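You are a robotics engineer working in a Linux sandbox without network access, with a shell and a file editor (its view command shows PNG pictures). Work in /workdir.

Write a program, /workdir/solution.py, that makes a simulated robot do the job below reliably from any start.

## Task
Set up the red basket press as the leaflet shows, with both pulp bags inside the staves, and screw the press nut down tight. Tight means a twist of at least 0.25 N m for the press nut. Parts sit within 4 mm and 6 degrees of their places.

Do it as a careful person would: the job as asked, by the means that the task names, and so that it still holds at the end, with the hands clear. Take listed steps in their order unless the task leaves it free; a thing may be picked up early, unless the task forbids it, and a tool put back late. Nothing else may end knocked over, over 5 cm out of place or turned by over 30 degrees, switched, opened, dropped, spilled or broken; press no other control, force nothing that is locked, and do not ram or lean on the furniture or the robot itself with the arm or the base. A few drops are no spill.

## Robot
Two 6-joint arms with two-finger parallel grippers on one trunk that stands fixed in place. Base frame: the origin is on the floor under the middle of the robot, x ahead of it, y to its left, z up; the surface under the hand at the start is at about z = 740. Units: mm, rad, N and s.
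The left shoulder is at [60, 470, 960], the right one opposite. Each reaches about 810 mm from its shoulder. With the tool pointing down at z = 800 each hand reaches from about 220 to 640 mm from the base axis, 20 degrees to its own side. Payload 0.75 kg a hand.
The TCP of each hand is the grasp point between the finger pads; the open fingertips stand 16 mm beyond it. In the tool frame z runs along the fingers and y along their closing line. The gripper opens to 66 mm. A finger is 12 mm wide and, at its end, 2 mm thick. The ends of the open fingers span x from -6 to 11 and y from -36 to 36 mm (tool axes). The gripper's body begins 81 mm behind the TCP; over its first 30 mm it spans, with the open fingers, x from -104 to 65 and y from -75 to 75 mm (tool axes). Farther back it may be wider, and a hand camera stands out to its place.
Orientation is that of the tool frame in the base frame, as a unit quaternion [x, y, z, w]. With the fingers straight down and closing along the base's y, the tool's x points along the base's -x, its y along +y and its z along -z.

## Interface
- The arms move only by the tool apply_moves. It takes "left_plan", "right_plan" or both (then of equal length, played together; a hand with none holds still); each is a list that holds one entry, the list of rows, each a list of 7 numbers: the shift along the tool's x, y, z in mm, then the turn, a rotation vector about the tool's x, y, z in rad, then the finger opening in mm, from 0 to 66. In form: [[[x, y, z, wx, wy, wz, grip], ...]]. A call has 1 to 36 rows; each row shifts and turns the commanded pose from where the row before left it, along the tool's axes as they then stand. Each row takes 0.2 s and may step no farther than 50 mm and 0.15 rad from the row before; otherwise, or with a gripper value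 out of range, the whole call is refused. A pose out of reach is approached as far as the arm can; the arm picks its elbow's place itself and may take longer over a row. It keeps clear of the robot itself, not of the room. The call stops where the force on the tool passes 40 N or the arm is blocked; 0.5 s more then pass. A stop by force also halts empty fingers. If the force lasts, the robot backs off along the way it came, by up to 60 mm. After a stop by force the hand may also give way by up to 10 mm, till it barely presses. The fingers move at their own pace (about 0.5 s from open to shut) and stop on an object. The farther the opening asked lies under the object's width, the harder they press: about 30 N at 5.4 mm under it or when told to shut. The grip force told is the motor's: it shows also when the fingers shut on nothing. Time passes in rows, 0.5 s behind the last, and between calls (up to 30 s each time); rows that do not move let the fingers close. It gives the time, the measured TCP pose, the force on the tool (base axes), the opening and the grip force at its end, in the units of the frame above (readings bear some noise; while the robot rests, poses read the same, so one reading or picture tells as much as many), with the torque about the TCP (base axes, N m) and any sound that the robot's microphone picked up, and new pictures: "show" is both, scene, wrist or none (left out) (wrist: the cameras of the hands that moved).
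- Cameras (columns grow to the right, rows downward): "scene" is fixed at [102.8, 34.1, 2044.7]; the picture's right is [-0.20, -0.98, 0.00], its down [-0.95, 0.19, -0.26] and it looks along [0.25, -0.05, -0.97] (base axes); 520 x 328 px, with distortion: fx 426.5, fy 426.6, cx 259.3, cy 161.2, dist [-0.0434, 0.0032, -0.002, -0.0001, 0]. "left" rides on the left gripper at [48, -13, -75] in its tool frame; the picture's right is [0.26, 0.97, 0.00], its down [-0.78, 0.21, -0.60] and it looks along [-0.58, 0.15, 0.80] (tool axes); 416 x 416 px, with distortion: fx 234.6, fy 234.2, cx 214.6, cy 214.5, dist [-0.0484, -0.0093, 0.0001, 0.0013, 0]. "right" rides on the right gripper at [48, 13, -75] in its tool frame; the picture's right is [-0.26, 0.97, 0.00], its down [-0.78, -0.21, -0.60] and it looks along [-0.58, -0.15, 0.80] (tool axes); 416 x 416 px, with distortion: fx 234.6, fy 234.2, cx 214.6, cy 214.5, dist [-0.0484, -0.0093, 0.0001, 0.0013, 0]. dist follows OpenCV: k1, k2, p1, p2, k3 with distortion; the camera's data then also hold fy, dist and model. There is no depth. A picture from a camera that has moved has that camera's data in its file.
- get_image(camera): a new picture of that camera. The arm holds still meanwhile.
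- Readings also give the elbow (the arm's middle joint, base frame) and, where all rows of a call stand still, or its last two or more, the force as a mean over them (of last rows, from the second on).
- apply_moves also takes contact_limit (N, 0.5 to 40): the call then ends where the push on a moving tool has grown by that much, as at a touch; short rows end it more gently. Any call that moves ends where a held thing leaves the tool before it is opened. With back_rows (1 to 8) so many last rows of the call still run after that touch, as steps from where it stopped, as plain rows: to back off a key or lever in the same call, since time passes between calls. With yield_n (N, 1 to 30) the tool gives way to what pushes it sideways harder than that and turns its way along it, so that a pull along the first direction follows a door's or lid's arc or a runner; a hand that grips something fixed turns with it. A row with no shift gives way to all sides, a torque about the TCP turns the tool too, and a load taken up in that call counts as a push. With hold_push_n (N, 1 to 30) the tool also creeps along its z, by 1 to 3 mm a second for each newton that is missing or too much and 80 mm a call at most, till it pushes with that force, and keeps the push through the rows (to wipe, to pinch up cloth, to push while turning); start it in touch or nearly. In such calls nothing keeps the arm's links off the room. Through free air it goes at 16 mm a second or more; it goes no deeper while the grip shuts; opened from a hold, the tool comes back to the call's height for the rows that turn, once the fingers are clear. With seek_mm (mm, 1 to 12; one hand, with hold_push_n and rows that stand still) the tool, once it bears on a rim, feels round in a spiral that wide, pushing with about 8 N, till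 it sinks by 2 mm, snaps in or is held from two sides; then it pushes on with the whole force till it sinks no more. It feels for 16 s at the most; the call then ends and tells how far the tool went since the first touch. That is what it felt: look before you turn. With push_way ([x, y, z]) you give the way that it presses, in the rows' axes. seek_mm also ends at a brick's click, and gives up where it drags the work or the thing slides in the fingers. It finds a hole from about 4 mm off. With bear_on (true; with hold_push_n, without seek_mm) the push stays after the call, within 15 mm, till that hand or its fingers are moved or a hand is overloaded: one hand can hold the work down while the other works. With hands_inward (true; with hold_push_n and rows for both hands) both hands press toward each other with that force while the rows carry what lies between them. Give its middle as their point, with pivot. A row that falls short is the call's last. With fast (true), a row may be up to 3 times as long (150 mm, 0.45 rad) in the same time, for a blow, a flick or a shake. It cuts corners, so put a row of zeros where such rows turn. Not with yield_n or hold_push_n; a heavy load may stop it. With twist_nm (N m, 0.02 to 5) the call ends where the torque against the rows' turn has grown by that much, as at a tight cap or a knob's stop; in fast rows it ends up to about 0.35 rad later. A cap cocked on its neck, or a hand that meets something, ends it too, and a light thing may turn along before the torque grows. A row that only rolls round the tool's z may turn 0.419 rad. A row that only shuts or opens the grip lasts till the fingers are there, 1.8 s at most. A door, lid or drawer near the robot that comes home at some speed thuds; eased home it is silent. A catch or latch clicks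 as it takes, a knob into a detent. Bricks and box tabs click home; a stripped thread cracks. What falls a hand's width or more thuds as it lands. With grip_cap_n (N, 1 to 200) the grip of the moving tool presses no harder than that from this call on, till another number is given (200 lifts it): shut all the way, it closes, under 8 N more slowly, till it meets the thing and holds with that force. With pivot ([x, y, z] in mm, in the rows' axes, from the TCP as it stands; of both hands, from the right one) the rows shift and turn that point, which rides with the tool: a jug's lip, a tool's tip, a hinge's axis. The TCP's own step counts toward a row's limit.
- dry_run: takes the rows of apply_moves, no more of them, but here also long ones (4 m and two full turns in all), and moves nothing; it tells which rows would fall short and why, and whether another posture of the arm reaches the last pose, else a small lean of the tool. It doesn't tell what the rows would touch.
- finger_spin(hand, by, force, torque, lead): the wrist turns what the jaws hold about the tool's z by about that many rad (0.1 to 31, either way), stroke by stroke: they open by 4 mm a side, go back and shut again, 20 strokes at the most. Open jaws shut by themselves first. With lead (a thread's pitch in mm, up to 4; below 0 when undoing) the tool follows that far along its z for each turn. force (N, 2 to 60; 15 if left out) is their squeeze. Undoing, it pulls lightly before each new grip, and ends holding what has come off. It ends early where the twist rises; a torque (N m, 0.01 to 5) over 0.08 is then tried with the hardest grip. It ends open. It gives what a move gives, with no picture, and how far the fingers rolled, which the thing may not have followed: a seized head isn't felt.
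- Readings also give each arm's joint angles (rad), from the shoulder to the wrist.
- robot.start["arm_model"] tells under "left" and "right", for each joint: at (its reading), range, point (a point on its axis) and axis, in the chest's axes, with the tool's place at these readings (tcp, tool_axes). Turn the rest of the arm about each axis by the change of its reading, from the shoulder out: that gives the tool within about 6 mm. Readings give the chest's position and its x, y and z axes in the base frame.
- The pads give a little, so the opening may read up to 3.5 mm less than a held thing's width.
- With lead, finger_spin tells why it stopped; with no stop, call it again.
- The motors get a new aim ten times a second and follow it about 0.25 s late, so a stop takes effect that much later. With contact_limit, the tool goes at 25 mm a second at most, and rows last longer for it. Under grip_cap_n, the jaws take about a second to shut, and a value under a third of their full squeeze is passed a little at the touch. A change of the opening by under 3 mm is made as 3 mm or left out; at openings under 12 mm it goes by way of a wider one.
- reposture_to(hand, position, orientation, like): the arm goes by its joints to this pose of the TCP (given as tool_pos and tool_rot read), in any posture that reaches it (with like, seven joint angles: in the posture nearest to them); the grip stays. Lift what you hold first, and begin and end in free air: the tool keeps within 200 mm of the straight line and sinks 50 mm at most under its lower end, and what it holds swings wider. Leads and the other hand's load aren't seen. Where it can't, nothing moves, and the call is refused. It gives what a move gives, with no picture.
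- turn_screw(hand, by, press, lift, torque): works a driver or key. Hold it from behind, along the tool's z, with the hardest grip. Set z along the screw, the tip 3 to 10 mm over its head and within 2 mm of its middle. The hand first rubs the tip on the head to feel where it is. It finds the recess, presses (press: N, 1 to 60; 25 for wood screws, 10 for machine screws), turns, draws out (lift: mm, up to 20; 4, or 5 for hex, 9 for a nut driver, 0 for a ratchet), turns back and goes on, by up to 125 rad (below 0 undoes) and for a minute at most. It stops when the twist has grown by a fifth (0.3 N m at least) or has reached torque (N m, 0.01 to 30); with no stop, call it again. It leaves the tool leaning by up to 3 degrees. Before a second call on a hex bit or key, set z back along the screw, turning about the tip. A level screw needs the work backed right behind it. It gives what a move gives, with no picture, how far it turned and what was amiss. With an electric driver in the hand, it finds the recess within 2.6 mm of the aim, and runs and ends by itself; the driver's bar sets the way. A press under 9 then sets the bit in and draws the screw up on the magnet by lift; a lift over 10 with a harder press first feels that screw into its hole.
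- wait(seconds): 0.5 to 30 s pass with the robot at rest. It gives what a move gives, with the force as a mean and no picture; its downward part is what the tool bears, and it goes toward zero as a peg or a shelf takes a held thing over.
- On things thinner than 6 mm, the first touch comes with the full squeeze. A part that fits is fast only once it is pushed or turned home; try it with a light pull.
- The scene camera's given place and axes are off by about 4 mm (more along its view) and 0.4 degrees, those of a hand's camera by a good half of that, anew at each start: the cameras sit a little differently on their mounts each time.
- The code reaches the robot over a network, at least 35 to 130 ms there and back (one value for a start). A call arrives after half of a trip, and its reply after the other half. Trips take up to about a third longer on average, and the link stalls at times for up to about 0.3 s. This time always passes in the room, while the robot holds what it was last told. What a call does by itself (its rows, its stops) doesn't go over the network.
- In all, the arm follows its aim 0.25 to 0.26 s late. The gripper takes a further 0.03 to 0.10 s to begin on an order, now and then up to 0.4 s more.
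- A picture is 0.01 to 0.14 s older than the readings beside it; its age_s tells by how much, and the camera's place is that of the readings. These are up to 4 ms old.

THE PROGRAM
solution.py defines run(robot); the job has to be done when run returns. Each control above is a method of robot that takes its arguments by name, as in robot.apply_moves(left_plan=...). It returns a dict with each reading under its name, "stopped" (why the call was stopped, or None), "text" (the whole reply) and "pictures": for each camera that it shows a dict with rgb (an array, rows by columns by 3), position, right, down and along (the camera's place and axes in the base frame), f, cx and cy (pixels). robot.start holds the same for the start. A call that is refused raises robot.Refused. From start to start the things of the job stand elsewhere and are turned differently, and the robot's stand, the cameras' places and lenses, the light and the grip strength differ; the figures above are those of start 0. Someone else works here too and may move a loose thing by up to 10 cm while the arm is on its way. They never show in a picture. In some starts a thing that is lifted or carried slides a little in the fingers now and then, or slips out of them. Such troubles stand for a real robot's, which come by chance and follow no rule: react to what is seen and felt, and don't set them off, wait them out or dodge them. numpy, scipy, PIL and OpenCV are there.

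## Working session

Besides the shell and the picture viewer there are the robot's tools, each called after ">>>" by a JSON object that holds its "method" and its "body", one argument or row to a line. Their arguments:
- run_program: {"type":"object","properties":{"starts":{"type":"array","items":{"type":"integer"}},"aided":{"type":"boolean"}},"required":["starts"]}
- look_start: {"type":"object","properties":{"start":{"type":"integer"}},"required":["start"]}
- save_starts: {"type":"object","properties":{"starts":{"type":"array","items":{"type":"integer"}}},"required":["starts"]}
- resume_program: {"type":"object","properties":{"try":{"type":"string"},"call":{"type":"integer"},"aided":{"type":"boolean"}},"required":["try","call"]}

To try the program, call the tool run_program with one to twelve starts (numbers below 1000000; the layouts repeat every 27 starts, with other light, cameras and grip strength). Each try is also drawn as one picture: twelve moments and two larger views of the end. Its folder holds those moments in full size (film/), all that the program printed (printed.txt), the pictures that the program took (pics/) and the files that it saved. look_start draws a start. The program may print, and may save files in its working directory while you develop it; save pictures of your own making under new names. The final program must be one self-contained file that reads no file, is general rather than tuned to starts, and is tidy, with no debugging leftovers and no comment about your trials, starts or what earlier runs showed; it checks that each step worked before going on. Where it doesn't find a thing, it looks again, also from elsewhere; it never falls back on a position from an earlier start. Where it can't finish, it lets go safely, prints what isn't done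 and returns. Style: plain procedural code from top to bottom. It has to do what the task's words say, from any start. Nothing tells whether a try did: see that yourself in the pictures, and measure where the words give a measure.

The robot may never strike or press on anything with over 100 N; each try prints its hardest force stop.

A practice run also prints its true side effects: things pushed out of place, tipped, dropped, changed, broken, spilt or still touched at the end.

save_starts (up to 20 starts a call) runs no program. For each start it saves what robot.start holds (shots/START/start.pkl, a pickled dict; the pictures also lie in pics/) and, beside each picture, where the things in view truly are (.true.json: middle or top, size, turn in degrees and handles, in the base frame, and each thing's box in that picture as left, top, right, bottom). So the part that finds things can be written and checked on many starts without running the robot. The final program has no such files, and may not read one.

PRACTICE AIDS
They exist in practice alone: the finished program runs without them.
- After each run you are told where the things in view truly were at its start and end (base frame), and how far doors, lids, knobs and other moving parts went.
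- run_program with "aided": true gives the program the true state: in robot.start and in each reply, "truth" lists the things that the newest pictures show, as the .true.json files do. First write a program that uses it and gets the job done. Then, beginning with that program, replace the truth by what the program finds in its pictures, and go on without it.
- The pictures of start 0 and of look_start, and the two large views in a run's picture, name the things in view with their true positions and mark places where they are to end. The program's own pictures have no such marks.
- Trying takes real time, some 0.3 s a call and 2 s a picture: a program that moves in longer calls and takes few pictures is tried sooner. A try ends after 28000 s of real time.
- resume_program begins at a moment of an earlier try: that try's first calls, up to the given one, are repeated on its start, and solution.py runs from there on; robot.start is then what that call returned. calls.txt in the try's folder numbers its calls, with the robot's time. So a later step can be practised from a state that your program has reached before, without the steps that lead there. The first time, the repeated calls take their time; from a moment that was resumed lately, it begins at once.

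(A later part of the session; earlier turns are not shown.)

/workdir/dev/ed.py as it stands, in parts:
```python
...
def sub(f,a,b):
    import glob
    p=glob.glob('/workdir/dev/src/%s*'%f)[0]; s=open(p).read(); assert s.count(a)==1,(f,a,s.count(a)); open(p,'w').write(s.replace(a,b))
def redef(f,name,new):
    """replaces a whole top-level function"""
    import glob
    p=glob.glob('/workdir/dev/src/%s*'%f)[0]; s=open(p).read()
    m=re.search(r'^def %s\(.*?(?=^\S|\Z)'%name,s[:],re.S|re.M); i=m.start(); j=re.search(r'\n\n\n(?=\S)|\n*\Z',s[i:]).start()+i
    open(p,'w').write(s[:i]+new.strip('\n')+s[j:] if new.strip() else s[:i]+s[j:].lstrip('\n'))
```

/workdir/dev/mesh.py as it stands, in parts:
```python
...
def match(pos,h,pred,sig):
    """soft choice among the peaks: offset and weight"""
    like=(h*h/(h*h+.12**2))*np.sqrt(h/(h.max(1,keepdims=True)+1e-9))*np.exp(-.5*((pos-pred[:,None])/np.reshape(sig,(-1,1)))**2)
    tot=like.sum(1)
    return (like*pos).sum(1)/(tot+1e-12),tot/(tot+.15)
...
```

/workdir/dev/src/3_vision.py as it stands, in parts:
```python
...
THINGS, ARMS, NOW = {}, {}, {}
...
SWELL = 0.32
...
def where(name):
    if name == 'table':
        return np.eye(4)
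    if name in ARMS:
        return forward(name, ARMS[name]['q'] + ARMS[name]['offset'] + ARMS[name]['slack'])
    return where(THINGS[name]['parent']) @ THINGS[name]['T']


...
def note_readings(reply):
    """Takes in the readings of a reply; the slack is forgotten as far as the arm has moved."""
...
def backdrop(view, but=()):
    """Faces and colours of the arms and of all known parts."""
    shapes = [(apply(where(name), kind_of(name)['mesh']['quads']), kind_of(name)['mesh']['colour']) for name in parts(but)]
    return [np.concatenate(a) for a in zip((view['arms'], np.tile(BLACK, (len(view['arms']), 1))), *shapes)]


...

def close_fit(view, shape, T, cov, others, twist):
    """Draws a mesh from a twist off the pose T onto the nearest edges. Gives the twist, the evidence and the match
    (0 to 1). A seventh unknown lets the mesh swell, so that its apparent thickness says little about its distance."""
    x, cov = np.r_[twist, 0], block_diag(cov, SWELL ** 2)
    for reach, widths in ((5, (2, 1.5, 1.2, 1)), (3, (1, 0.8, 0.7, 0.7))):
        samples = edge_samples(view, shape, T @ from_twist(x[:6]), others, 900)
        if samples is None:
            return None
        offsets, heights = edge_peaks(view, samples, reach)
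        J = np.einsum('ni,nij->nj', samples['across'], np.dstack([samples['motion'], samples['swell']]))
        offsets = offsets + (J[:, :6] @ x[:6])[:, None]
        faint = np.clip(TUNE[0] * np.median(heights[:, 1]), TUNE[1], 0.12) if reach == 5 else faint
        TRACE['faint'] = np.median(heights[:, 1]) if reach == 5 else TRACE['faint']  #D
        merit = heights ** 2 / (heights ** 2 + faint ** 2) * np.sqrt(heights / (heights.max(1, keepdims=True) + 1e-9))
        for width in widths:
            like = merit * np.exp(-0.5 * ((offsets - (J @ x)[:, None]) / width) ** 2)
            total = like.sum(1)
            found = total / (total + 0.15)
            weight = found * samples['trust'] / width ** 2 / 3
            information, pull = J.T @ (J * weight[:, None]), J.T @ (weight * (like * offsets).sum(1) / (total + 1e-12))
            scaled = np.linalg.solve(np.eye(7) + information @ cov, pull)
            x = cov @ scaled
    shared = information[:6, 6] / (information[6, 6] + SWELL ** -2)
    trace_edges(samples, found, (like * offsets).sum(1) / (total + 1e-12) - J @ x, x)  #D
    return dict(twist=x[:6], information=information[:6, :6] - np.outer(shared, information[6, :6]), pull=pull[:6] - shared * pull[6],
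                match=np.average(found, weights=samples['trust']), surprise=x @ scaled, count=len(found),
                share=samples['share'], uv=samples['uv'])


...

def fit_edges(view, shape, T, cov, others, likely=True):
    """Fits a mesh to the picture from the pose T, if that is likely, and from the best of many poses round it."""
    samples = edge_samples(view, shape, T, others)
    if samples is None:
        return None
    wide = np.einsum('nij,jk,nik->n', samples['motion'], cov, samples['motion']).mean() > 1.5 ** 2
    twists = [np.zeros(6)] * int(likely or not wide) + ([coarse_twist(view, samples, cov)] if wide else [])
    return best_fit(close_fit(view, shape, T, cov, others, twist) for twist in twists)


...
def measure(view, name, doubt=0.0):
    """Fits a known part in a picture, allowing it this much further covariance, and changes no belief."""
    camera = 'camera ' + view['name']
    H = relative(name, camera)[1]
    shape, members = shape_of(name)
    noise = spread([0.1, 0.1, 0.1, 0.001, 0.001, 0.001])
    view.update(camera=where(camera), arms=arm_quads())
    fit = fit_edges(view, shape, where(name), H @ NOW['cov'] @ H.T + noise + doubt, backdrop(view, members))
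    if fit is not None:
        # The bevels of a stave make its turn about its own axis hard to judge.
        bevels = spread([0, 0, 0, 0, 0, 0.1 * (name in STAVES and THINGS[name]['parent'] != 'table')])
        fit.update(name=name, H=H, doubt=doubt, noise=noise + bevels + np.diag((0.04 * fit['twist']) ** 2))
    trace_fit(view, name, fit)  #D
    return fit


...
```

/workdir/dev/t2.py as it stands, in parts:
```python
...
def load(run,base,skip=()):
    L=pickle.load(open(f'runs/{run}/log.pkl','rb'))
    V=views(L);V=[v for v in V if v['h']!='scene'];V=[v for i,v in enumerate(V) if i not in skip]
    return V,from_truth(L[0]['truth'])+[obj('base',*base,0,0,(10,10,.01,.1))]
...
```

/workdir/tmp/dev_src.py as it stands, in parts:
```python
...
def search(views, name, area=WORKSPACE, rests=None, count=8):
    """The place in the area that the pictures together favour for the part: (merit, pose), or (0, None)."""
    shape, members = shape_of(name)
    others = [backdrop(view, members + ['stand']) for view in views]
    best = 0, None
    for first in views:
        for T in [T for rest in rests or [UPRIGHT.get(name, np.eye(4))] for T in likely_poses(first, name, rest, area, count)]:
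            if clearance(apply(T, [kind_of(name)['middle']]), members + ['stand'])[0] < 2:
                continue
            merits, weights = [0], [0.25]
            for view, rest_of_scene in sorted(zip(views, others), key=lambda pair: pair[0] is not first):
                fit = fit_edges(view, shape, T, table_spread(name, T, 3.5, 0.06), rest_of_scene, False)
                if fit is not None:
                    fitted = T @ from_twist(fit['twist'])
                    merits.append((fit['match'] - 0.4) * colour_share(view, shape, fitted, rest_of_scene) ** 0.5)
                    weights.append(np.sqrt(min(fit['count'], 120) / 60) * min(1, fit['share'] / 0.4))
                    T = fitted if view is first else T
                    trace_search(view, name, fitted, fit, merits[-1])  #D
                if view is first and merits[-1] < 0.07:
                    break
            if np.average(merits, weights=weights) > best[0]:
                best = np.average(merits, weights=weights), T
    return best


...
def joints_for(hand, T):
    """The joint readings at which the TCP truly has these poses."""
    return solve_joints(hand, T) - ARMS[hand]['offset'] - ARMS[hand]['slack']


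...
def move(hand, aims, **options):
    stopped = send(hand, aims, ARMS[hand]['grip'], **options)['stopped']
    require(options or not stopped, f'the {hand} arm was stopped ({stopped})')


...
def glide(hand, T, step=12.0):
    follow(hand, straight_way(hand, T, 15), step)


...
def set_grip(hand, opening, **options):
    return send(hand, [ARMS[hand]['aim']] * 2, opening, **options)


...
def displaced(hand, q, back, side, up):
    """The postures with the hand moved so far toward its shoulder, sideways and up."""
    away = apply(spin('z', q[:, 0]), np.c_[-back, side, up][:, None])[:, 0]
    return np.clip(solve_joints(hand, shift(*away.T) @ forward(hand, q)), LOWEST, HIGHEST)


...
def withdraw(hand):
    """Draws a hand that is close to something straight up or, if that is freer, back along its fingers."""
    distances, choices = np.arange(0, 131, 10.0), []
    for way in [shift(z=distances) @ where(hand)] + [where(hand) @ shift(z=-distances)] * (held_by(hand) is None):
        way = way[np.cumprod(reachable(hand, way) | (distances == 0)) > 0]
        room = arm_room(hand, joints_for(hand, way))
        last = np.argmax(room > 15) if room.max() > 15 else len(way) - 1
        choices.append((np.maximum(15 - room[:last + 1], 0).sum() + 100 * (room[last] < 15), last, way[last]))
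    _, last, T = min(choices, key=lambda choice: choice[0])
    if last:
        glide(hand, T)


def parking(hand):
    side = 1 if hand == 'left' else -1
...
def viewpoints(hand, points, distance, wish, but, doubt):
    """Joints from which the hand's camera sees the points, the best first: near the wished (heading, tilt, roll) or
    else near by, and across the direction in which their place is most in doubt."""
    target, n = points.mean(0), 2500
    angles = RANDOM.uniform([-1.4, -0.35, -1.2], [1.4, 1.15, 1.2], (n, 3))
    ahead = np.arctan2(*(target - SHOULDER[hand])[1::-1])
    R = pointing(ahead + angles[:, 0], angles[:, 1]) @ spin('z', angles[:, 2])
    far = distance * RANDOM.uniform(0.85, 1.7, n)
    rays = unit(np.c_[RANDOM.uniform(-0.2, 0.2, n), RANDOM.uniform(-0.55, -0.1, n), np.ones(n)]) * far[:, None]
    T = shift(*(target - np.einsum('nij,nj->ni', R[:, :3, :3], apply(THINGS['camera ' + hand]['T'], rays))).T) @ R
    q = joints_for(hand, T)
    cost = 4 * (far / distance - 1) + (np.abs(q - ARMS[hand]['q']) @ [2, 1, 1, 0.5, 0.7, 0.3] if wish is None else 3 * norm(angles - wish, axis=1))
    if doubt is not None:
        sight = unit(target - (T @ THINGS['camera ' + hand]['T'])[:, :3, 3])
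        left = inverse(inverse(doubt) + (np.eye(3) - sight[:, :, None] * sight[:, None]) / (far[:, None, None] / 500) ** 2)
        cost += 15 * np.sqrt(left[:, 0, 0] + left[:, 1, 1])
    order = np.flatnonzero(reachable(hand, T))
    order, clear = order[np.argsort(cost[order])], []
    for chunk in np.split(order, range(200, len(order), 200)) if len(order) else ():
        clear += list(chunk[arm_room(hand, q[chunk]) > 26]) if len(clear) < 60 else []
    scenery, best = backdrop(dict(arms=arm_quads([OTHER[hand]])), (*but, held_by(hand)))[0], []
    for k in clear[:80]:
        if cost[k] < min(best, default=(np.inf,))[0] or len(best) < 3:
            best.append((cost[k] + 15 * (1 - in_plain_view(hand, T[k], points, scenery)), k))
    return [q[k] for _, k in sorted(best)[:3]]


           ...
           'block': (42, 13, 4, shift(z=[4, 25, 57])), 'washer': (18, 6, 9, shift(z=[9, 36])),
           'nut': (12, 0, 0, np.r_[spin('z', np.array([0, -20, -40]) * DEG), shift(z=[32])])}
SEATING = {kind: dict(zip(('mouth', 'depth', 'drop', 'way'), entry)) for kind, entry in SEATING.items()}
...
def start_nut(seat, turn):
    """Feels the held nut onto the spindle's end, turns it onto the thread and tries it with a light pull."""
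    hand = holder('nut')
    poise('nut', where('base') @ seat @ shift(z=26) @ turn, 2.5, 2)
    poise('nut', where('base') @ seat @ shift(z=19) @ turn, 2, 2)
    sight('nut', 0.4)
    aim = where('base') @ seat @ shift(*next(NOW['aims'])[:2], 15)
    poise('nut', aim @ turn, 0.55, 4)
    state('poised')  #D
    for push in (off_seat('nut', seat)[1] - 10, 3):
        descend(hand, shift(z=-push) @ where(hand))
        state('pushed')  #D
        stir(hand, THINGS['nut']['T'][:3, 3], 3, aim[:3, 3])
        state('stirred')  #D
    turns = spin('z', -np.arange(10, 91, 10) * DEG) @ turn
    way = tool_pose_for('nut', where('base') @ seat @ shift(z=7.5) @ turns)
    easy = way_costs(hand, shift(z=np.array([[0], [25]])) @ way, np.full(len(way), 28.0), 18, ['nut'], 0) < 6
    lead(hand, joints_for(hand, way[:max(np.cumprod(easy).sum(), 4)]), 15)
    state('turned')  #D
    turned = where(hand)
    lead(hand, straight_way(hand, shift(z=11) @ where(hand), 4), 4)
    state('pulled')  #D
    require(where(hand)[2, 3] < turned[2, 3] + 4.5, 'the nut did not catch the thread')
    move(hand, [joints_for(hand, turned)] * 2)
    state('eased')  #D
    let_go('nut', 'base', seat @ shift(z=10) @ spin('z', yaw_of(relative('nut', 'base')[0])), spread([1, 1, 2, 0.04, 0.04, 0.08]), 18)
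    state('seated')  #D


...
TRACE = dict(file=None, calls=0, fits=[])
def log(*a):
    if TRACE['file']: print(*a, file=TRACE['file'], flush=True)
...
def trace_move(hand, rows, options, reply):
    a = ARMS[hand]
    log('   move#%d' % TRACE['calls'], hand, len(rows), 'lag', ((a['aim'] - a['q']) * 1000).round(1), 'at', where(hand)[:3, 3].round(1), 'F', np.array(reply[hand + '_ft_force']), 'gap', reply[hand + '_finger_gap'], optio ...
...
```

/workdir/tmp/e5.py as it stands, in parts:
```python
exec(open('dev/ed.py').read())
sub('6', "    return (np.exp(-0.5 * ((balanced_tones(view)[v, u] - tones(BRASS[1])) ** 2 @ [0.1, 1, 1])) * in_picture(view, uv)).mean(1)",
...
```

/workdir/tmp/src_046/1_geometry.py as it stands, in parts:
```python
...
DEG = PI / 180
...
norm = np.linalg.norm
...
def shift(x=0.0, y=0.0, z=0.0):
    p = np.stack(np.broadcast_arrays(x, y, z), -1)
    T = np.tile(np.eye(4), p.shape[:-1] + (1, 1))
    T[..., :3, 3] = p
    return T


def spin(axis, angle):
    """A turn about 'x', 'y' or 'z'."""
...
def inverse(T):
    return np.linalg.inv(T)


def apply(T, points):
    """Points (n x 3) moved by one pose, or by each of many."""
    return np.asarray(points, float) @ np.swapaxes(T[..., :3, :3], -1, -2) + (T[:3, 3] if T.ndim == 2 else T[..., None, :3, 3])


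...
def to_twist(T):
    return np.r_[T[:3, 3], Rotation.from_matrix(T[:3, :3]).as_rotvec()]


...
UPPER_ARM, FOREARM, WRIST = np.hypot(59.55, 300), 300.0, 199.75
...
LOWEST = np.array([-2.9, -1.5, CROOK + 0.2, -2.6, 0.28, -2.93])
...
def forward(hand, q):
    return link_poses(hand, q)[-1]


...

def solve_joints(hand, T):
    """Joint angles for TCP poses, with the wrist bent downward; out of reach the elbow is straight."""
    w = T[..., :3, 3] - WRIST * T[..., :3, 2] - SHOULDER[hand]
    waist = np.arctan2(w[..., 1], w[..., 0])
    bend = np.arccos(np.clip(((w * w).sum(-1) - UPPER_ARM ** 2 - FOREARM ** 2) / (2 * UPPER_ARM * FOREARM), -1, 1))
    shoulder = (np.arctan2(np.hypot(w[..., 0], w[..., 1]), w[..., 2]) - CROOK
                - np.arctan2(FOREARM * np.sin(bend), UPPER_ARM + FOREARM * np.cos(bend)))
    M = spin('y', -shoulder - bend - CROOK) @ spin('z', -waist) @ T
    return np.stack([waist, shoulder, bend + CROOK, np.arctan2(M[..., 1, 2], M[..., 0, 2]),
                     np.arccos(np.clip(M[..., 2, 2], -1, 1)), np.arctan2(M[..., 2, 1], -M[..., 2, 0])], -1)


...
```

```bash
cd /workdir; cat > tmp/e.py <<'E'
exec(open('dev/ed.py').read())
sub('3','''        faint = np.clip(TUNE[0] * np.median(heights[:, 1]), TUNE[1], 0.12) if reach == 5 else faint
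        TRACE['faint'] = np.median(heights[:, 1]) if reach == 5 else TRACE['faint']  #D
''','''        faint = min(faint, max(3 * np.median(heights[:, 1]), faintest)) if reach == 5 else faint
''')
sub('3','def close_fit(view, shape, T, cov, others, twist):','def close_fit(view, shape, T, cov, others, twist, faintest):')
sub('3','''says little about its distance."""
    x, cov = np.r_[twist, 0], block_diag(cov, SWELL ** 2)''','''says little about its distance.
    On a calm background, edges count in full that are fainter than usual."""
    x, cov, faint = np.r_[twist, 0], block_diag(cov, SWELL ** 2), CLEAR_EDGE''')
sub('3','def fit_edges(view, shape, T, cov, others, likely=True):','def fit_edges(view, shape, T, cov, others, likely=False, faintest=CLEAR_EDGE):')
sub('3','close_fit(view, shape, T, cov, others, twist) for','close_fit(view, shape, T, cov, others, twist, faintest) for')
sub('3','''    fit = fit_edges(view, shape, where(name), H @ NOW['cov'] @ H.T + noise + doubt, backdrop(view, members))''',
'''    fit = fit_edges(view, shape, where(name), H @ NOW['cov'] @ H.T + noise + doubt, backdrop(view, members), True,
                    CLEAR_EDGE if THINGS[name]['parent'] == 'base' else FAINT_EDGE)''')
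sub('4','rest_of_scene, False)','rest_of_scene)')
E
python tmp/e.py; sed -n 1,100p dev/src/3_vision.py; python - <<'E'
import glob,re,numpy as np
for d in sorted(glob.glob('runs/04[1-6]*')):
    try: L=open(d+'/log.txt').read().split('\n')
    except: continue
    held=None;out=[];pic=0
    for i,l in enumerate(L):
        m=re.match(r'  shut (\w+) (\w+(?: \d+)?) [\d.]+ ',l)
        if m: held=m[2].split()[0]; hand=m[1]; first=True
        if l.startswith(('==  down','MISHAP','STEP','==  poised')): held=None
        if l.startswith('  picture'): pic=l.split()[1]; 
        m=re.match(r'   fit (\w+) (\w+)(?: \d+)? n=(\d+) sh=(\S+) m=(\S+) s=(\S+) \[(.*)\]',l)
        if held and m and m[2]==held and m[1]==hand and not l.endswith('NO') and float(m[5])>.62:
            v=np.array(m[7].split(),float)
            if np.abs(v[2])>2.5 and not(out and out[-1][0]==pic): out.append((pic,held,v.round(1).tolist()))
    if out: print(d[5:],out)
E
```

```text
# ---------------------------------------------------------------- what is believed, and how firmly

# A thing (or camera) has a pose in its parent's frame and six places in the covariance. An arm has twelve:
# the fixed offsets of its joint readings, and a slack that changes as it moves.
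THINGS, ARMS, NOW = {}, {}, {}
JOINT_OFFSETS = np.array([1.2, 0.7, 0.7, 3.5, 2, 3.5]) * DEG
JOINT_SLACK = np.array([1, 1, 1.5, 3, 3, 3]) * 1e-3
SWELL = 0.32


def frame(name):
    """The pose of a hand, camera or thing, and how its twist depends on the filter's errors."""
    J = np.zeros((6, len(NOW['cov'])))
    if name == 'table':
        return np.eye(4), J
    if name in ARMS:
        arm = ARMS[name]
        q = arm['q'] + arm['offset'] + arm['slack']
        J[:, arm['at']] = np.tile(jacobian(name, q), 2)
        return forward(name, q), J
    thing = THINGS[name]
    T, J = frame(thing['parent'])
    J = adjoint(inverse(thing['T'])) @ J
    J[:, thing['at']] += np.eye(6)
    return T @ thing['T'], J


def where(name):
    if name == 'table':
        return np.eye(4)
    if name in ARMS:
        return forward(name, ARMS[name]['q'] + ARMS[name]['offset'] + ARMS[name]['slack'])
    return where(THINGS[name]['parent']) @ THINGS[name]['T']


def new_places(sd):
    n = len(NOW['cov'])
    NOW['cov'] = np.pad(NOW['cov'], (0, len(sd)))
    NOW['cov'][n:, n:] = np.diag(np.square(sd))
    return slice(n, n + len(sd))


def spread(sd, about=np.eye(4)):
    """The covariance of a thing's twist, from deviations along the axes of a frame on it."""
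    A = adjoint(about) * sd
    return A @ A.T


def put(name, parent, T, cov):
    """Believes afresh that the thing has this pose in its parent's frame."""
    if name not in THINGS:
        THINGS[name] = dict(kind=name.split()[0], at=new_places(np.zeros(6)))
    at = THINGS[name]['at']
    THINGS[name].update(parent=parent, T=T, lost=False)
    NOW['cov'][at, :] = NOW['cov'][:, at] = 0
    NOW['cov'][at, at] = cov


def forget(name):
    THINGS[name]['lost'] = True


def loosen(name, cov):
    at = THINGS[name]['at']
    NOW['cov'][at, at] += cov


def relabel(name, turn):
    """Takes another frame for a part, in which it looks the same."""
    at, A = THINGS[name]['at'], adjoint(inverse(turn))
    THINGS[name]['T'] = THINGS[name]['T'] @ turn
    NOW['cov'][at, :] = A @ NOW['cov'][at, :]
    NOW['cov'][:, at] = NOW['cov'][:, at] @ A.T


def relative(name, to):
    """The pose of a thing in another frame, and how it depends on the filter's errors."""
    (T, J), (To, Jo) = frame(name), frame(to)
    T = inverse(To) @ T
    return T, J - adjoint(inverse(T)) @ Jo


def correct(H, information, pull, noise):
    """The Kalman step for evidence on the twist H x, given as information and gradient."""
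    PH = NOW['cov'] @ H.T
    gain = inverse(np.eye(6) + information @ (H @ PH + noise))
    x = PH @ gain @ pull
    cov = NOW['cov'] - PH @ gain @ information @ PH.T
    NOW['cov'] = (cov + cov.T) / 2
    for arm in ARMS.values():
        arm['offset'] = arm['offset'] + x[arm['at']][:6]
        arm['slack'] = arm['slack'] + x[arm['at']][6:]
    for thing in THINGS.values():
        thing['T'] = thing['T'] @ from_twist(x[thing['at']])


def note_readings(reply):
    """Takes in the readings of a reply; the slack is forgotten as far as the arm has moved."""
041_start1 [('#441', 'stave', [0.0, -4.1, 2.6, -1.2, -0.0, -0.1])]
041_start22 [('#36', 'bag', [-1.0, -3.2, 2.6, 1.0, 0.7, 1.1]), ('#62', 'bag', [-0.3, -0.9, 3.8, -3.7, 0.1, -0.5]), ('#406', 'stave', [-0.3, -2.2, 6.4, -2.5, 0.2, -0.0]), ('#432', 'stave', [0.0, -3.0, 3.1, -3.0, -0.0, 0.0])]
041_start25 [('#53', 'bag', [-1.0, 1.7, 3.2, 1.3, 1.5, -0.2]), ('#77', 'bag', [2.1, 0.1, 3.0, -0.4, -1.3, -0.2]), ('#96', 'bag', [0.6, -0.7, 3.0, 0.1, -0.5, 0.2]), ('#351', 'stave', [0.8, -2.3, 5.0, -5.4, -0.4, 0.1]), ('#367', 'stave', [1.3, -0.5, 5.4, -4.1, -0.7, 0.1]), ('#416', 'stave', [0.8, -0.8, 2.6, -0.8, -0.4, 0.1])]
041_start9 [('#36', 'bag', [0.6, -2.2, -4.5, 0.2, 0.8, 1.6]), ('#173', 'stave', [0.8, -1.3, 4.4, 2.4, -0.2, 0.3])]
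044_start11 [('#65', 'bag', [-0.7, 0.6, 2.9, -0.2, -0.0, 0.1]), ('#587', 'nut', [0.4, 0.7, -3.1, 0.4, -0.2, -0.2])]
044_start13 [('#96', 'bag', [-0.2, 4.0, 3.6, 3.0, -0.5, -0.3])]
044_start16 [('#63', 'bag', [0.3, 0.4, 3.4, -0.2, 0.0, -0.5])]
044_start2 [('#235', 'stave', [-0.6, -2.0, 3.0, -1.1, 0.4, 0.0])]
044_start24 [('#285', 'stave', [-1.0, 0.9, -3.1, -1.9, 0.6, 0.1])]
045_start111 [('#169', 'stave', [0.7, -0.2, 3.3, 2.2, -0.1, 0.0])]
045_start112 [('#65', 'bag', [1.1, -2.3, -3.9, -1.4, -0.8, 0.1]), ('#154', 'stave', [-0.3, 0.3, -2.5, 0.1, 0.2, -0.2]), ('#341', 'stave', [1.2, -2.2, 2.8, 0.5, -0.6, 0.2]), ('#446', 'stave', [-1.0, -0.4, -4.2, 0.6, 0.6, 0.0])]
045_start115 [('#64', 'bag', [-0.4, -1.8, 2.6, -0.8, -0.2, 0.6])]
045_start118 [('#39', 'bag', [0.3, -0.2, 2.9, 0.1, -0.8, -0.6]), ('#108', 'bag', [-0.6, 5.9, 6.6, 6.0, 0.6, 1.1])]
045_start122 [('#38', 'bag', [0.6, 4.5, 4.9, 1.2, -0.4, -0.1]), ('#517', 'block', [-1.1, -1.0, 2.6, -0.5, 1.3, 0.0])]
045_start124 [('#65', 'bag', [0.6, 2.5, 4.1, 2.0, -0.6, -0.2]), ('#118', 'stave', [1.1, 0.9, 2.6, 0.7, 0.2, -0.1])]
045_start134 [('#37', 'bag', [0.4, -1.9, 2.6, -0.0, -0.7, 0.1]), ('#96', 'stave', [0.3, 0.0, -2.6, 0.1, 0.7, -0.0])]
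046_start232 [('#63', 'bag', [0.8, 1.3, 3.3, 1.8, -0.6, -0.6]), ('#172', 'stave', [0.6, 2.2, 2.9, 1.6, -0.2, -0.2])]
046_start233 [('#65', 'bag', [-0.4, 2.0, 2.9, 0.5, 0.5, -0.6])]
046_start234 [('#67', 'bag', [-0.2, 0.5, 3.0, 0.3, 0.4, -0.2])]
046_start236 [('#40', 'bag', [-0.5, -1.0, -2.5, -0.3, 0.8, 1.2]), ('#98', 'stave', [-0.7, 4.2, -3.1, 2.3, 0.4, -0.0])]
046_start241 [('#40', 'bag', [-0.4, 0.8, -4.5, 2.2, -0.3, -0.6]), ('#79', 'bag', [1.0, 1.1, 3.7, 0.7, -0.2, -0.8])]
046_start242 [('#38', 'bag', [-1.0, -4.4, 2.9, -0.6, 0.0, 1.8])]
```

```bash
cd /workdir; sed -i 's/^SWELL = 0.32$/SWELL = 0.32\nCLEAR_EDGE, FAINT_EDGE = 0.12, 0.05/' dev/src/3_vision.py; sed -n 1345,1425p runs/046_start231/log.txt | grep -v "None$" | cut -c1-190; echo; sed -n 122,175p runs/046_start241/log.txt | grep -v "None$" | cut -c1-190
```

```text
   fit right nut n=228 sh=0.45 m=0.70 s=1.8 [ 0.81  1.48 -0.46 -0.06 -0.02  1.84] sw 0.08 
   move#533 right 7 lag [  5.2  11.5 -11.8  -7.2  -3.1   1.1] at [ 425.6 -180.4  788.5] F [-2.6 -1.3  1.5] gap 40.5  
   settle right 0 [-0.26 -0.11 -0.37]
  picture #534 ['right']
   fit right base n=56 sh=0.06 m=0.67 s=0.2 [ 0.06  0.08  0.18  0.03  0.   -0.  ] sw 0.04 
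   fit right rack n=91 sh=0.29 m=0.79 s=0.2 [-0.17  0.04  0.16  0.02  0.03  0.01] sw -0.02 
   fit right hoop n=24 sh=0.10 m=0.79 s=0.3 [-0.18  0.09  0.14 -0.   -0.   -0.02] sw -0.00 
   fit right nut n=229 sh=0.43 m=0.69 s=0.2 [-0.07  0.03  0.06 -0.04 -0.02 -0.06] sw -0.02 
   move#535 right 4 lag [  2.7  12.1 -10.   -2.7  -1.8   3.9] at [ 425.  -179.9  774.2] F [-0.9 -0.1  1.7] gap 40.5  
   move#536 right 2 lag [  1.8  12.9 -11.1  -5.6   1.7   5.2] at [ 425.3 -179.5  774.2] F [-1.1 -1.3  1. ] gap 27.1 {'grip_cap_n': 200} 
  shut right nut 27.1 27.433572480735208 [ 0.47 -0.04 -0.47  0.   -0.    0.01] 33.0
   move#537 right 4 lag [  2.4 -12.2  -2.8 -12.2   7.2  19.6] at [ 423.  -180.4  794. ] F [ 2.   0.8 -3.4] gap 27.1  
  picture #538 ['right']
   fit right base n=45 sh=0.05 m=0.52 s=0.0 [ 0.07  0.05  0.13  0.01 -0.02  0.  ] sw 0.02 
   fit right rack n=83 sh=0.27 m=0.79 s=0.1 [-0.27 -0.03 -0.02  0.    0.    0.03] sw 0.01 
   fit right hoop n=16 sh=0.07 m=0.76 s=0.0 [ 0.05 -0.01  0.    0.    0.    0.  ] sw 0.02 NO
   fit right nut n=208 sh=0.37 m=0.74 s=0.6 [ 0.37  0.19 -0.21  0.34  0.04 -0.86] sw -0.03 
   fit right nut n=205 sh=0.37 m=0.74 s=0.2 [ 0.39  0.15 -0.2   0.33  0.02 -0.96] sw -0.02 
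PLAN #538 nut right held cost 1.3 t50 z26 w27
  travel right 2 [ 0.76  0.71  0.95  0.43  0.64 -0.47]
   move#539 right 16 lag [ -2.    0.9  -2.9   6.8 -14.1  -0. ] at [515.2  47.3 978.9] F [-3.6 -3.4 -2.1] gap 27.1  
  picture #540 ['right']
   fit right rack n=84 sh=0.13 m=0.59 s=0.3 [-0.79 -0.08 -0.2  -0.03  0.08  0.03] sw 0.03 
   fit right hoop n=125 sh=0.19 m=0.79 s=1.8 [-0.29  0.07  0.8   0.01  0.1   0.07] sw 0.12 
   fit right nut n=203 sh=0.36 m=0.76 s=1.2 [-0.22  0.18 -0.08  0.11  0.8   0.81] sw 0.09 
   fit right nut n=203 sh=0.36 m=0.75 s=0.2 [-0.34  0.17 -0.04  0.19  0.9   0.93] sw 0.08 
   move#541 right 7 lag [ 4.8  1.1 13.4  2.5  0.3 -5.2] at [519.9  45.1 974.8] F [ 0.2  0.8 -0.7] gap 27.1  
   settle right 0 [-1.52 -0.11  5.86]
   move#542 right 7 lag [ 6.5  0.5 15.6 -2.  -1.1  4.4] at [518.9  44.6 981.3] F [ 0.5  0.9 -1.1] gap 27.1  
   settle right 1 [-0.73  0.28 -0.61]
   move#543 right 7 lag [  5.3   2.1  16.8  13.3  -4.6 -16.6] at [518.5  44.2 974.3] F [-0.6  0.   0.3] gap 27.1  
   settle right 0 [-0.03  0.79 -0.6 ]
  picture #544 ['right']
   fit right rack n=68 sh=0.10 m=0.55 s=0.1 [-0.26 -0.1  -0.14 -0.02  0.02  0.02] sw -0.00 
   fit right hoop n=114 sh=0.17 m=0.77 s=1.0 [-0.25 -0.06  0.36 -0.02  0.05  0.02] sw 0.06 
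   fit right nut n=205 sh=0.37 m=0.75 s=0.1 [-0.1  -0.06  0.01 -0.09  0.05  0.08] sw 0.08 
==  sighted [-0.1 -0.9 19.4 -0.2  0.3 -0.5] sd [0.37 0.32 0.28 0.27 0.29 0.52]
   move#545 left 19 lag [-12.1  -4.1   4.  -24.1  -3.5  20.1] at [559.7 118.5 975.5] F [-4.3  1.4  0.6] gap 16.7  
  picture #546 ['left']
   fit left hoop n=128 sh=0.28 m=0.84 s=1.0 [ 0.55 -0.24 -0.15  0.01 -0.19  0.  ] sw 0.08 
   fit left plate n=30 sh=0.08 m=0.72 s=0.0 [-0.02 -0.01 -0.    0.01  0.01 -0.01] sw 0.02 
   fit left nut n=73 sh=0.24 m=0.81 s=1.7 [ 0.01  0.23  0.28  0.09 -0.27 -0.22] sw 0.17 
==  sighted [-0.9 -0.9 17.3 -0.3  0.3 -0.5] sd [0.29 0.31 0.22 0.25 0.25 0.4 ]
   move#547 left 19 lag [-17.9   6.5 -21.9  27.7  26.9 -28. ] at [ 299.4  493.4 1085.9] F [1.5 0.4 1.4] gap 16.7  
   move#548 right 7 lag [  6.2  -2.9  27.3   6.4 -15.6  -9.5] at [519.6  45.6 972.9] F [1.  0.3 0.1] gap 27.1  
   settle right 0 [-1.16 -0.72 -3.31]
   move#549 right 7 lag [ 5.1 -3.  19.9  8.1 -4.  -6. ] at [519.2  45.8 970.5] F [-0.1  0.5 -0.2] gap 27.1  
   settle right 1 [-1.08 -0.92 -0.9 ]
   move#550 right 7 lag [ 4.4 -1.  12.1  3.4  2.9 -5.1] at [517.9  45.3 969. ] F [ 2.7  0.6 -0.2] gap 27.1  
   settle right 2 [ 0.45 -0.41  0.64]
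   move#551 right 7 lag [  6.    8.8  28.5  11.7 -20.8 -17.6] at [518.4  44.4 979.9] F [ 1.3  0.5 -0.1] gap 0.0  STOP stopped in row 3 (right hand): the held thing left the tool; the command
MISHAP #551 the right arm was stopped (stopped in row 3 (right hand): the held thing left the tool; the commanded pose is now the measured one)
CHECKPOINT mishap 551
   move#552 right 2 lag [ 0.3 -0.7  2.   1.2 -5.3  3.9] at [518.1  44.1 979.5] F [-1.5 -0.3 -0.1] gap 0.0  
   move#553 right 2 lag [-0.9 -0.8  2.6 11.3 -5.2 -6.2] at [518.4  43.9 979.4] F [-1.4 -1.8 -1. ] gap 14.1  
   move#554 left 18 lag [ -3.9   3.7 -20.7  -9.4   4.9   4.5] at [500.1 127.3 992.2] F [-3.   0.6 -0.8] gap 16.7  
  picture #555 ['left']
   fit left base n=31 sh=0.03 m=0.80 s=0.1 [ 0.49  0.32 -0.07  0.03 -0.05  0.03] sw 0.02 
   fit left hoop n=175 sh=0.41 m=0.80 s=0.6 [ 0.1  -0.29 -0.06 -0.01 -0.05  0.01] sw 0.11 
   fit left plate n=50 sh=0.15 m=0.76 s=0.1 [-0.    0.04 -0.    0.01  0.02  0.  ] sw 0.04 
   fit left nut n=127 sh=0.46 m=0.75 s=3.0 [-0.26  0.1   0.86 -0.07  0.46  9.08] sw 0.10 
TURNING left cost 6.7 tilt 45 w 59 sweep 90 [-0.96  0.78  0.94  0.81  1.14 -1.33]
   move#556 right 21 lag [ 27.4   9.4 -14.3 -34.7  13.4  31. ] at [ 295.3 -511.7 1085.7] F [ 2.  -0.5  0.7] gap 14.1  
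   move#557 left 2 lag [-3.2 -0.  -3.2  0.2  3.5  2. ] at [501.4 126.  992.8] F [0.2 0.1 0. ] gap 65.8  
  travel left 2 [-0.96  0.76  0.86  0.78  1.21 -1.26]
   move#558 left 24 lag [ -3.1  -8.4   9.4   4.  -12.4 -14.2] at [522.2  46.  975.4] F [-3.8  5.2 -1.1] gap 65.8  
  picture #559 ['left']
   fit left hoop n=65 sh=0.10 m=0.82 s=0.5 [ 0.35 -0.04 -0.58 -0.02 -0.08  0.01] sw 0.10 
   fit left nut n=246 sh=0.47 m=0.81 s=0.3 [ 0.12 -0.07 -0.15 -0.05 -0.14  0.72] sw 0.10 

   fit left base n=318 sh=0.35 m=0.79 s=0.4 [-0.16 -0.11 -0.17 -0.03 -0.01  0.01] sw -0.04 
   fit left bag 1 n=160 sh=0.49 m=0.72 s=3.1 [ 0.34  0.34  0.05  1.47 -0.85 -1.38] sw 0.22 
==  seated [ 0.3  0.3  0.   1.4 -0.8 -1.4] sd [0.44 0.72 0.44 0.36 0.42 0.3 ]
CHECKPOINT step 51
STEP the near pulp bag
PLAN #51 bag 0 left pick cost 25.4 t30 z55 w35 skew 20 -> spot [306. 135.]
   move#52 left 2 lag [ -1.4 -11.2   0.4   1.3  -8.3  -6. ] at [497.4  12.8 889. ] F [-1.1  1.  -2.6] gap 49.8  
  travel left 1 [-0.4   0.99  0.78 -0.52  1.2   1.32]
   move#53 left 7 lag [ 3.7 12.5 -6.7 14.3  0.6 -7.5] at [588.5 135.4 846. ] F [-4.6  2.1  0.4] gap 49.8  
  picture #54 ['left']
   fit left base n=159 sh=0.18 m=0.78 s=0.5 [-0.62 -0.07  0.04  0.01  0.07 -0.05] sw 0.12 
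   fit left bag 0 n=131 sh=0.37 m=0.76 s=0.9 [ 0.35  0.7  -0.05 -0.16  0.09 -0.48] sw -0.09 
   move#55 left 7 lag [ 6.3 12.4 12.4 -5.3 -4.8 -0.8] at [589.4 136.9 837. ] F [0.2 0.2 0.9] gap 49.8  
   settle left 0 [ 0.6   1.21 -0.42]
  picture #56 ['left']
   fit left base n=130 sh=0.14 m=0.74 s=0.2 [ 0.08  0.01 -0.03 -0.02 -0.02  0.  ] sw 0.09 
   fit left bag 0 n=149 sh=0.42 m=0.77 s=1.1 [ 0.09 -0.06  0.21 -0.08  0.05  0.05] sw -0.00 
   move#57 left 6 lag [ 8.6 13.   9.1 -8.5 -1.5  6.5] at [589.4 137.5 802.7] F [-1.4  0.2  0.8] gap 49.8  
   move#58 left 2 lag [ 7.4  9.5  9.  -6.2 -4.3  4.4] at [588.6 138.2 800.6] F [-2.4  0.5  1.9] gap 36.3 {'grip_cap_n': 15} 
  shut left bag 0 36.3 35.38017723758843 [ 0.04  0.73 -1.06  0.   -0.    0.01] 13.2
   move#59 left 8 lag [  2.7  -9.6 -10.9  -3.1   2.7  -7.7] at [589.2 139.4 842.6] F [ 0.8  0.4 -1.2] gap 9.7  STOP stopped in row 8 (left hand): the held thing left the tool; the commanded 
MISHAP #59 the left arm was stopped (stopped in row 8 (left hand): the held thing left the tool; the commanded pose is now the measured one)
CHECKPOINT mishap 59
   move#60 left 2 lag [ 0.1 -0.2  0.6  1.5 -0.6  2.8] at [589.1 139.1 842.8] F [-0.4 -0.2 -0.5] gap 0.0  
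   move#61 left 2 lag [-0.3 -0.6  0.7  2.2  4.2  2.4] at [590.1 139.  842.8] F [ 2.8 -0.5  0.4] gap 14.1  
   move#62 left 19 lag [-18.6  11.6 -11.8  25.4  13.9 -22.3] at [ 296.1  498.7 1087.2] F [2.3 0.  1.5] gap 14.1  
  picture #63 ['scene']
   fit scene base n=222 sh=0.40 m=0.81 s=0.1 [ 0.1   0.09 -0.31 -0.01  0.01  0.01] sw -0.00 
   fit scene rack n=417 sh=0.46 m=0.81 s=0.1 [-0.07 -0.11  0.11 -0.01  0.02  0.01] sw -0.09 
   move#64 left 16 lag [ -8.3  28.4 -75.1  -5.   29.2   9. ] at [567.  198.1 967.8] F [-6.   2.5 -2. ] gap 14.1  
  picture #65 ['left']
   fit left base n=224 sh=0.25 m=0.75 s=0.1 [ 0.04  0.06 -0.16  0.01 -0.02 -0.02] sw -0.07 
   fit left rack n=72 sh=0.08 m=0.68 s=0.6 [ 0.17 -0.05 -0.1  -0.02 -0.07 -0.03] sw -0.20 
  find bag 0 0.34 (array([564., 140., 740.]), -25)
   move#66 left 8 lag [ -4.3 -13.3  41.3  -8.4 -29.2  -2.2] at [586.3 135.  877. ] F [-2.1  1.8  0.1] gap 14.1  
  picture #67 ['left']
   fit left base n=252 sh=0.28 m=0.79 s=0.4 [-0.77 -0.23  0.08  0.    0.07 -0.05] sw -0.02 
   fit left bag 0 n=92 sh=0.37 m=0.78 s=0.1 [ 0.77 -1.68 -0.01  0.01 -0.    0.29] sw -0.07 
PLAN #67 bag 0 left pick cost 30.5 t35 z55 w35 skew 20 -> spot [294. 133.]
   move#68 left 2 lag [ -2.1 -14.8 -13.7  -0.4  20.6  -1.1] at [586.2 134.2 869.1] F [ 3.8 -3.4  0.2] gap 48.9  
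  travel left 2 [-0.36  1.02  0.75 -0.63  1.24  1.47]
   move#69 left 13 lag [ 8.3 -3.   3.1 -0.9 12.9 -1.3] at [589.7 142.1 833.2] F [-0.3 -1.1  2.2] gap 48.9  
  picture #70 ['left']
   fit left base n=137 sh=0.15 m=0.72 s=0.5 [-0.87  0.02 -0.13  0.02  0.1  -0.07] sw 0.08 
   fit left bag 0 n=161 sh=0.47 m=0.76 s=6.3 [ 0.89  0.89  0.26  0.25 -0.03 -0.96] sw -0.02 
   move#71 left 7 lag [ 5.7  0.2  0.   0.7 -0.1 -0.8] at [588.7 143.6 826.2] F [ 0.5 -0.5  0.6] gap 48.9  
   settle left 0 [ 3.99  0.36 10.39]
   move#72 left 7 lag [ 5.7 -4.3 -8.1  1.3 -0.5 -1.5] at [590.2 144.8 831.3] F [-5.7  0.9  0.2] gap 48.9  
   settle left 1 [ 2.44 -0.82  5.29]
```

```bash
cd /workdir; python - <<'E'
import glob,pickle,numpy as np
for d in sorted(glob.glob('runs/04[456]*')):
    try: C,_=pickle.load(open(d+'/calls.pkl','rb'))
    except: continue
    v=sorted((r[h+'_joint angles'][3],c,h[0]) for c,n,k,r in C for h in ('left','right') if h+'_joint angles' in r)
    w=min((r[h+'_joint angles'][5],c,h[0]) for c,n,k,r in C for h in ('left','right') if h+'_joint angles' in r)
    print(d[5:],v[0],v[10],v[40],w)
E
```

```text
044_start11 (0.374, 232, 'r') (0.375, 243, 'r') (0.482, 216, 'r') (0.496, 106, 'l')
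044_start13 (0.421, 39, 'r') (0.572, 134, 'r') (0.6, 144, 'r') (0.321, 315, 'l')
044_start16 (0.581, 154, 'r') (0.623, 162, 'r') (0.709, 555, 'l') (0.506, 567, 'r')
044_start19 (0.586, 503, 'r') (0.67, 681, 'l') (0.73, 434, 'r') (0.442, 58, 'l')
044_start2 (0.325, 13, 'r') (0.497, 142, 'r') (0.611, 173, 'l') (0.489, 464, 'r')
044_start23 (0.572, 548, 'r') (0.679, 275, 'r') (0.682, 311, 'r') (0.319, 244, 'r')
044_start24 (0.504, 550, 'l') (0.506, 548, 'l') (0.754, 138, 'r') (0.515, 484, 'r')
044_start26 (0.466, 6, 'l') (0.661, 445, 'l') (0.667, 475, 'l') (0.379, 156, 'l')
045_start108 (0.382, 26, 'r') (0.716, 163, 'l') (0.857, 133, 'l') (0.316, 623, 'l')
045_start111 (0.424, 560, 'r') (0.756, 598, 'r') (0.908, 650, 'r') (0.553, 800, 'r')
045_start112 (0.426, 93, 'r') (0.675, 58, 'l') (0.84, 693, 'r') (0.559, 170, 'l')
045_start113 (0.368, 576, 'r') (0.796, 826, 'r') (0.929, 100, 'l') (0.597, 167, 'l')
045_start114 (0.588, 113, 'l') (0.782, 79, 'l') (0.901, 72, 'l') (0.38, 683, 'l')
045_start115 (0.36, 97, 'r') (0.716, 1233, 'r') (0.841, 529, 'r') (0.503, 422, 'r')
045_start116 (0.461, 6, 'l') (0.789, 179, 'l') (0.873, 610, 'r') (0.417, 387, 'r')
045_start118 (0.464, 6, 'l') (1.077, 61, 'r') (1.398, 49, 'r') (0.391, 112, 'r')
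045_start120 (0.422, 278, 'r') (0.639, 738, 'r') (0.733, 787, 'r') (0.305, 572, 'l')
045_start122 (0.487, 447, 'l') (0.791, 187, 'r') (0.962, 415, 'r') (0.417, 398, 'l')
045_start124 (0.476, 543, 'l') (0.653, 843, 'r') (0.878, 1041, 'r') (0.346, 591, 'l')
045_start134 (0.552, 6, 'l') (0.635, 972, 'r') (0.728, 929, 'r') (0.316, 156, 'l')
046_start217 (0.328, 97, 'r') (0.637, 151, 'r') (0.88, 196, 'l') (0.314, 645, 'l')
046_start222 (0.365, 6, 'l') (0.777, 649, 'r') (0.852, 8, 'l') (0.393, 428, 'l')
046_start223 (0.239, 619, 'r') (0.632, 608, 'r') (0.902, 1, 'r') (0.469, 512, 'l')
046_start226 (0.483, 461, 'l') (0.757, 615, 'r') (0.913, 650, 'r') (0.538, 604, 'l')
046_start231 (0.339, 339, 'r') (0.372, 337, 'r') (0.82, 223, 'l') (0.332, 482, 'r')
046_start232 (0.49, 151, 'l') (0.77, 230, 'r') (0.965, 382, 'r') (0.464, 178, 'l')
046_start233 (0.41, 212, 'r') (0.766, 603, 'r') (0.82, 623, 'r') (0.593, 825, 'r')
046_start234 (0.532, 588, 'l') (0.733, 809, 'r') (0.792, 791, 'r') (0.482, 367, 'r')
046_start236 (0.545, 721, 'r') (0.642, 782, 'r') (0.731, 461, 'r') (0.34, 49, 'l')
046_start237 (0.464, 602, 'r') (0.709, 798, 'l') (0.777, 526, 'r') (0.412, 89, 'l')
046_start241 (0.442, 294, 'r') (0.733, 76, 'l') (0.852, 225, 'l') (0.297, 568, 'l')
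046_start242 (0.403, 6, 'l') (0.796, 199, 'l') (0.873, 682, 'r') (0.349, 170, 'l')
```

```bash
cd /workdir; export OMP_NUM_THREADS=1 OPENBLAS_NUM_THREADS=1; cat > tmp/e.py <<'E'
exec(open('dev/ed.py').read())
sub('1','''def solve_joints(hand, T):
    """Joint angles for TCP poses, with the wrist bent downward; out of reach the elbow is straight."""''',
'''def solve_joints(hand, T, least_bend=0.0):
    """Joint angles for TCP poses, with the wrist bent downward; out of reach the elbow has its least bend."""''')
sub('1','''(2 * UPPER_ARM * FOREARM), -1, 1))''','''(2 * UPPER_ARM * FOREARM), -1, np.cos(least_bend)))''')
sub('5','''    return solve_joints(hand, T) - ARMS[hand]['offset'] - ARMS[hand]['slack']''','''    return solve_joints(hand, T, 0.19) - ARMS[hand]['offset'] - ARMS[hand]['slack']''')
redef('5','send','''def rows_between(hand, start, aim, pieces=1):
    """Steps of the tool, each short enough for a row, from one joint aim to the next."""
    poses = forward(hand, np.linspace(start, aim, pieces + 1))
    steps = np.array([to_twist(T) for T in inverse(poses[:-1]) @ poses[1:]])
    excess = max(norm(steps[:, :3], axis=1).max() / 48, norm(steps[:, 3:], axis=1).max() / 0.145)
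    return steps.tolist() if excess <= 1 else rows_between(hand, start, aim, int(pieces * excess) + 1)


def send(hand, aims, grip, **options):
    """Sends joint aims as rows. Gives the reason if they were cut short."""
    arm, grip = ARMS[hand], float(np.clip(grip, 0, 66))
    rows = [step + [grip] for start, aim in zip([arm['aim'], *aims], aims) for step in rows_between(hand, start, aim)]
    for first in range(0, len(rows), 36):
        reply = NOW['robot'].apply_moves(**{hand + '_plan': [rows[first:first + 36]]}, **options)
        note_readings(reply)
        stopped = reply['stopped'] or ('out of reach' if 'out of reach' in reply['text'] else None)
        arm.update(aim=arm['q'] if stopped else aims[-1], grip=grip)
        trace_move(hand, rows, options, reply)  #D
        if stopped:
            return stopped
    return None
''')
sub('5','''ARMS[hand]['grip'], **options)['stopped']''','''ARMS[hand]['grip'], **options)''')
sub('5','''    return send(hand, [ARMS[hand]['aim']] * 2, opening, **options)''','''    send(hand, [ARMS[hand]['aim']] * 2, opening, **options)''')
sub('5','''    if last:
        glide(hand, T)
''','''    if last:
        glide(hand, T)
    if ARMS[hand]['q'][2] < LOWEST[2]:
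        move(hand, displaced(hand, ARMS[hand]['q'][None], [15], [0], [0]))
''')
sub('5','''    away = apply(spin('z', q[:, 0]), np.c_[-back, side, up][:, None])[:, 0]''','''    away = apply(spin('z', q[:, 0]), (np.c_[back, side, up] * [-1, 1, 1])[:, None])[:, 0]''')
sub('5','''    cost = 4 * (far / distance - 1) + (np.abs(q - ARMS[hand]['q']) @ [2, 1, 1, 0.5, 0.7, 0.3] if wish is None else 3 * norm(angles - wish, axis=1))
''','''    cost = 4 * (far / distance - 1) + 8 * np.maximum(0.65 - q[:, 2], 0)
    cost += np.abs(q - ARMS[hand]['q']) @ [2, 1, 1, 0.5, 0.7, 0.3] if wish is None else 3 * norm(angles - wish, axis=1)
''')
sub('8','''np.r_[spin('z', np.array([0, -20, -40]) * DEG), shift(z=[32])])}''','''spin('z', np.array([0, -20, -40, -40, 0]) * DEG) @ shift(z=[0, 0, 0, 32, 32]))}''')
sub('8','''np.full(len(way), 28.0), 18, ['nut'], 0) < 6''','''np.full(len(way), 28.0), 18, ['nut'], 0) < 4.5''')
sub('8','''shift(z=np.array([[0], [25]])) @ way, np.full''','''shift(z=np.array([[0], [29]])) @ way, np.full''')
E
python tmp/e.py; grep -n "set_grip(" dev/src/*.py | grep -v "^dev/src/[589]_[a-z]*.py:[0-9]*: *set_grip"; python dev/undef.py; cat dev/p1.py; sed -n 1,74p dev/src/1_geometry.py
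```

```text
dev/src/5_motion.py:207:def set_grip(hand, opening, **options):
undefined set()
unused set()
 free in height {'name', 'seat', 'mouth'}
2047 lines; longest 159
"""p1.py [-k kinds] starts: offline planning of the whole job on a survey checkpoint"""
exec(open('/workdir/dev/dl.py').read())
exec('def layout'+open('/workdir/dev/lay.py').read().split('def layout')[1].split('if __name__')[0])
args=sys.argv[1:]; only=None
if args[0]=='-k': only=args[1].split(','); args=args[2:]
def offline(s):
    f=layout(s)
    if not f: return
    restore(f); NOW.update({'unknown up to':0,'seated':[]}); out=[]
    t0=time.time()
    if only and 'stave' not in only: globals()['socket_order']=lambda: range(12)
    for label,step,*a in steps():
        if not a:
            if only and 'turn' not in only: continue
            try:
                put('nut','base',shift(z=185),np.eye(6))
                for firm in (False,True):
                    p=turning_plan(firm); out.append('%s%d/%.0f'%(p['hand'][0],p['sweep']/DEG+.5,p['cost']))
            except Trouble as e: out.append('TURN!')
            continue
        names,seat=a; k=names[0].split()[0]
        if names[0] not in THINGS: out.append(k+'?'); continue
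        p=dict(name=candidates(names)[0])
        if not only or k in only:
            try: p=best_plan(candidates(names),where('base')@seat,SEATING[k]['way'])
            except Trouble: out.append(k+':NONE')
            else: out.append(('' if k=='stave' else k+':')+p['hand'][0]+('H' if 'take' in p else 'T' if 'spot' in p else '')+'%.0f'%(p['cost']+(0 if 'spot' in p else remoteness(p['name'])))+'*'*int(remoteness(p['name'])>2)+('s%d'%round(p['skew']/DEG) if p.get('skew') else ''))
        put(p['name'],'base',seat,np.eye(6)); NOW['seated'].append(p['name'])
    print('%2d'%s,' '.join(out),'%.0fs'%(time.time()-t0),flush=True)
for r in args: offline(int(r))
"""Sets up the basket press: bags, staves, hoop, plate, block, washer and nut.

Every part has a mesh. The meshes are fitted to the edges in the pictures, and one Kalman filter keeps
the poses of the parts together with the errors of the arms and of the cameras. Grips and paths are
chosen against that model, and each step is checked by sight or touch before the next one begins.
Units: mm, rad, N. Poses are 4 x 4 matrices; twists are (shift, turn) in the moving frame.
"""
from contextlib import suppress
from itertools import cycle, islice

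import cv2
import numpy as np
from scipy.linalg import block_diag
from scipy.sparse.csgraph import dijkstra
from scipy.spatial.distance import cdist
from scipy.spatial.transform import Rotation

PI = np.pi
DEG = PI / 180
TABLE = 740.0
HANDS = ('left', 'right')
OTHER = {'left': 'right', 'right': 'left'}
RANDOM = np.random.default_rng(0)
norm = np.linalg.norm


class Trouble(Exception):
    """A step did not go as it should."""


def require(condition, complaint):
    if not condition:
        raise Trouble(complaint)


# ---------------------------------------------------------------- poses

def shift(x=0.0, y=0.0, z=0.0):
    p = np.stack(np.broadcast_arrays(x, y, z), -1)
    T = np.tile(np.eye(4), p.shape[:-1] + (1, 1))
    T[..., :3, 3] = p
    return T


def spin(axis, angle):
    """A turn about 'x', 'y' or 'z'."""
    i, j = {'x': (1, 2), 'y': (2, 0), 'z': (0, 1)}[axis]
    T = np.tile(np.eye(4), np.shape(angle) + (1, 1))
    T[..., i, i] = T[..., j, j] = np.cos(angle)
    T[..., j, i] = np.sin(angle)
    T[..., i, j] = -np.sin(angle)
    return T


def pose(rotation, position):
    T = np.eye(4)
    T[:3, :3], T[:3, 3] = rotation, position
    return T


def inverse(T):
    return np.linalg.inv(T)


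def apply(T, points):
    """Points (n x 3) moved by one pose, or by each of many."""
    return np.asarray(points, float) @ np.swapaxes(T[..., :3, :3], -1, -2) + (T[:3, 3] if T.ndim == 2 else T[..., None, :3, 3])


def from_twist(v):
    return pose(Rotation.from_rotvec(v[3:]).as_matrix(), v[:3])


def to_twist(T):
```

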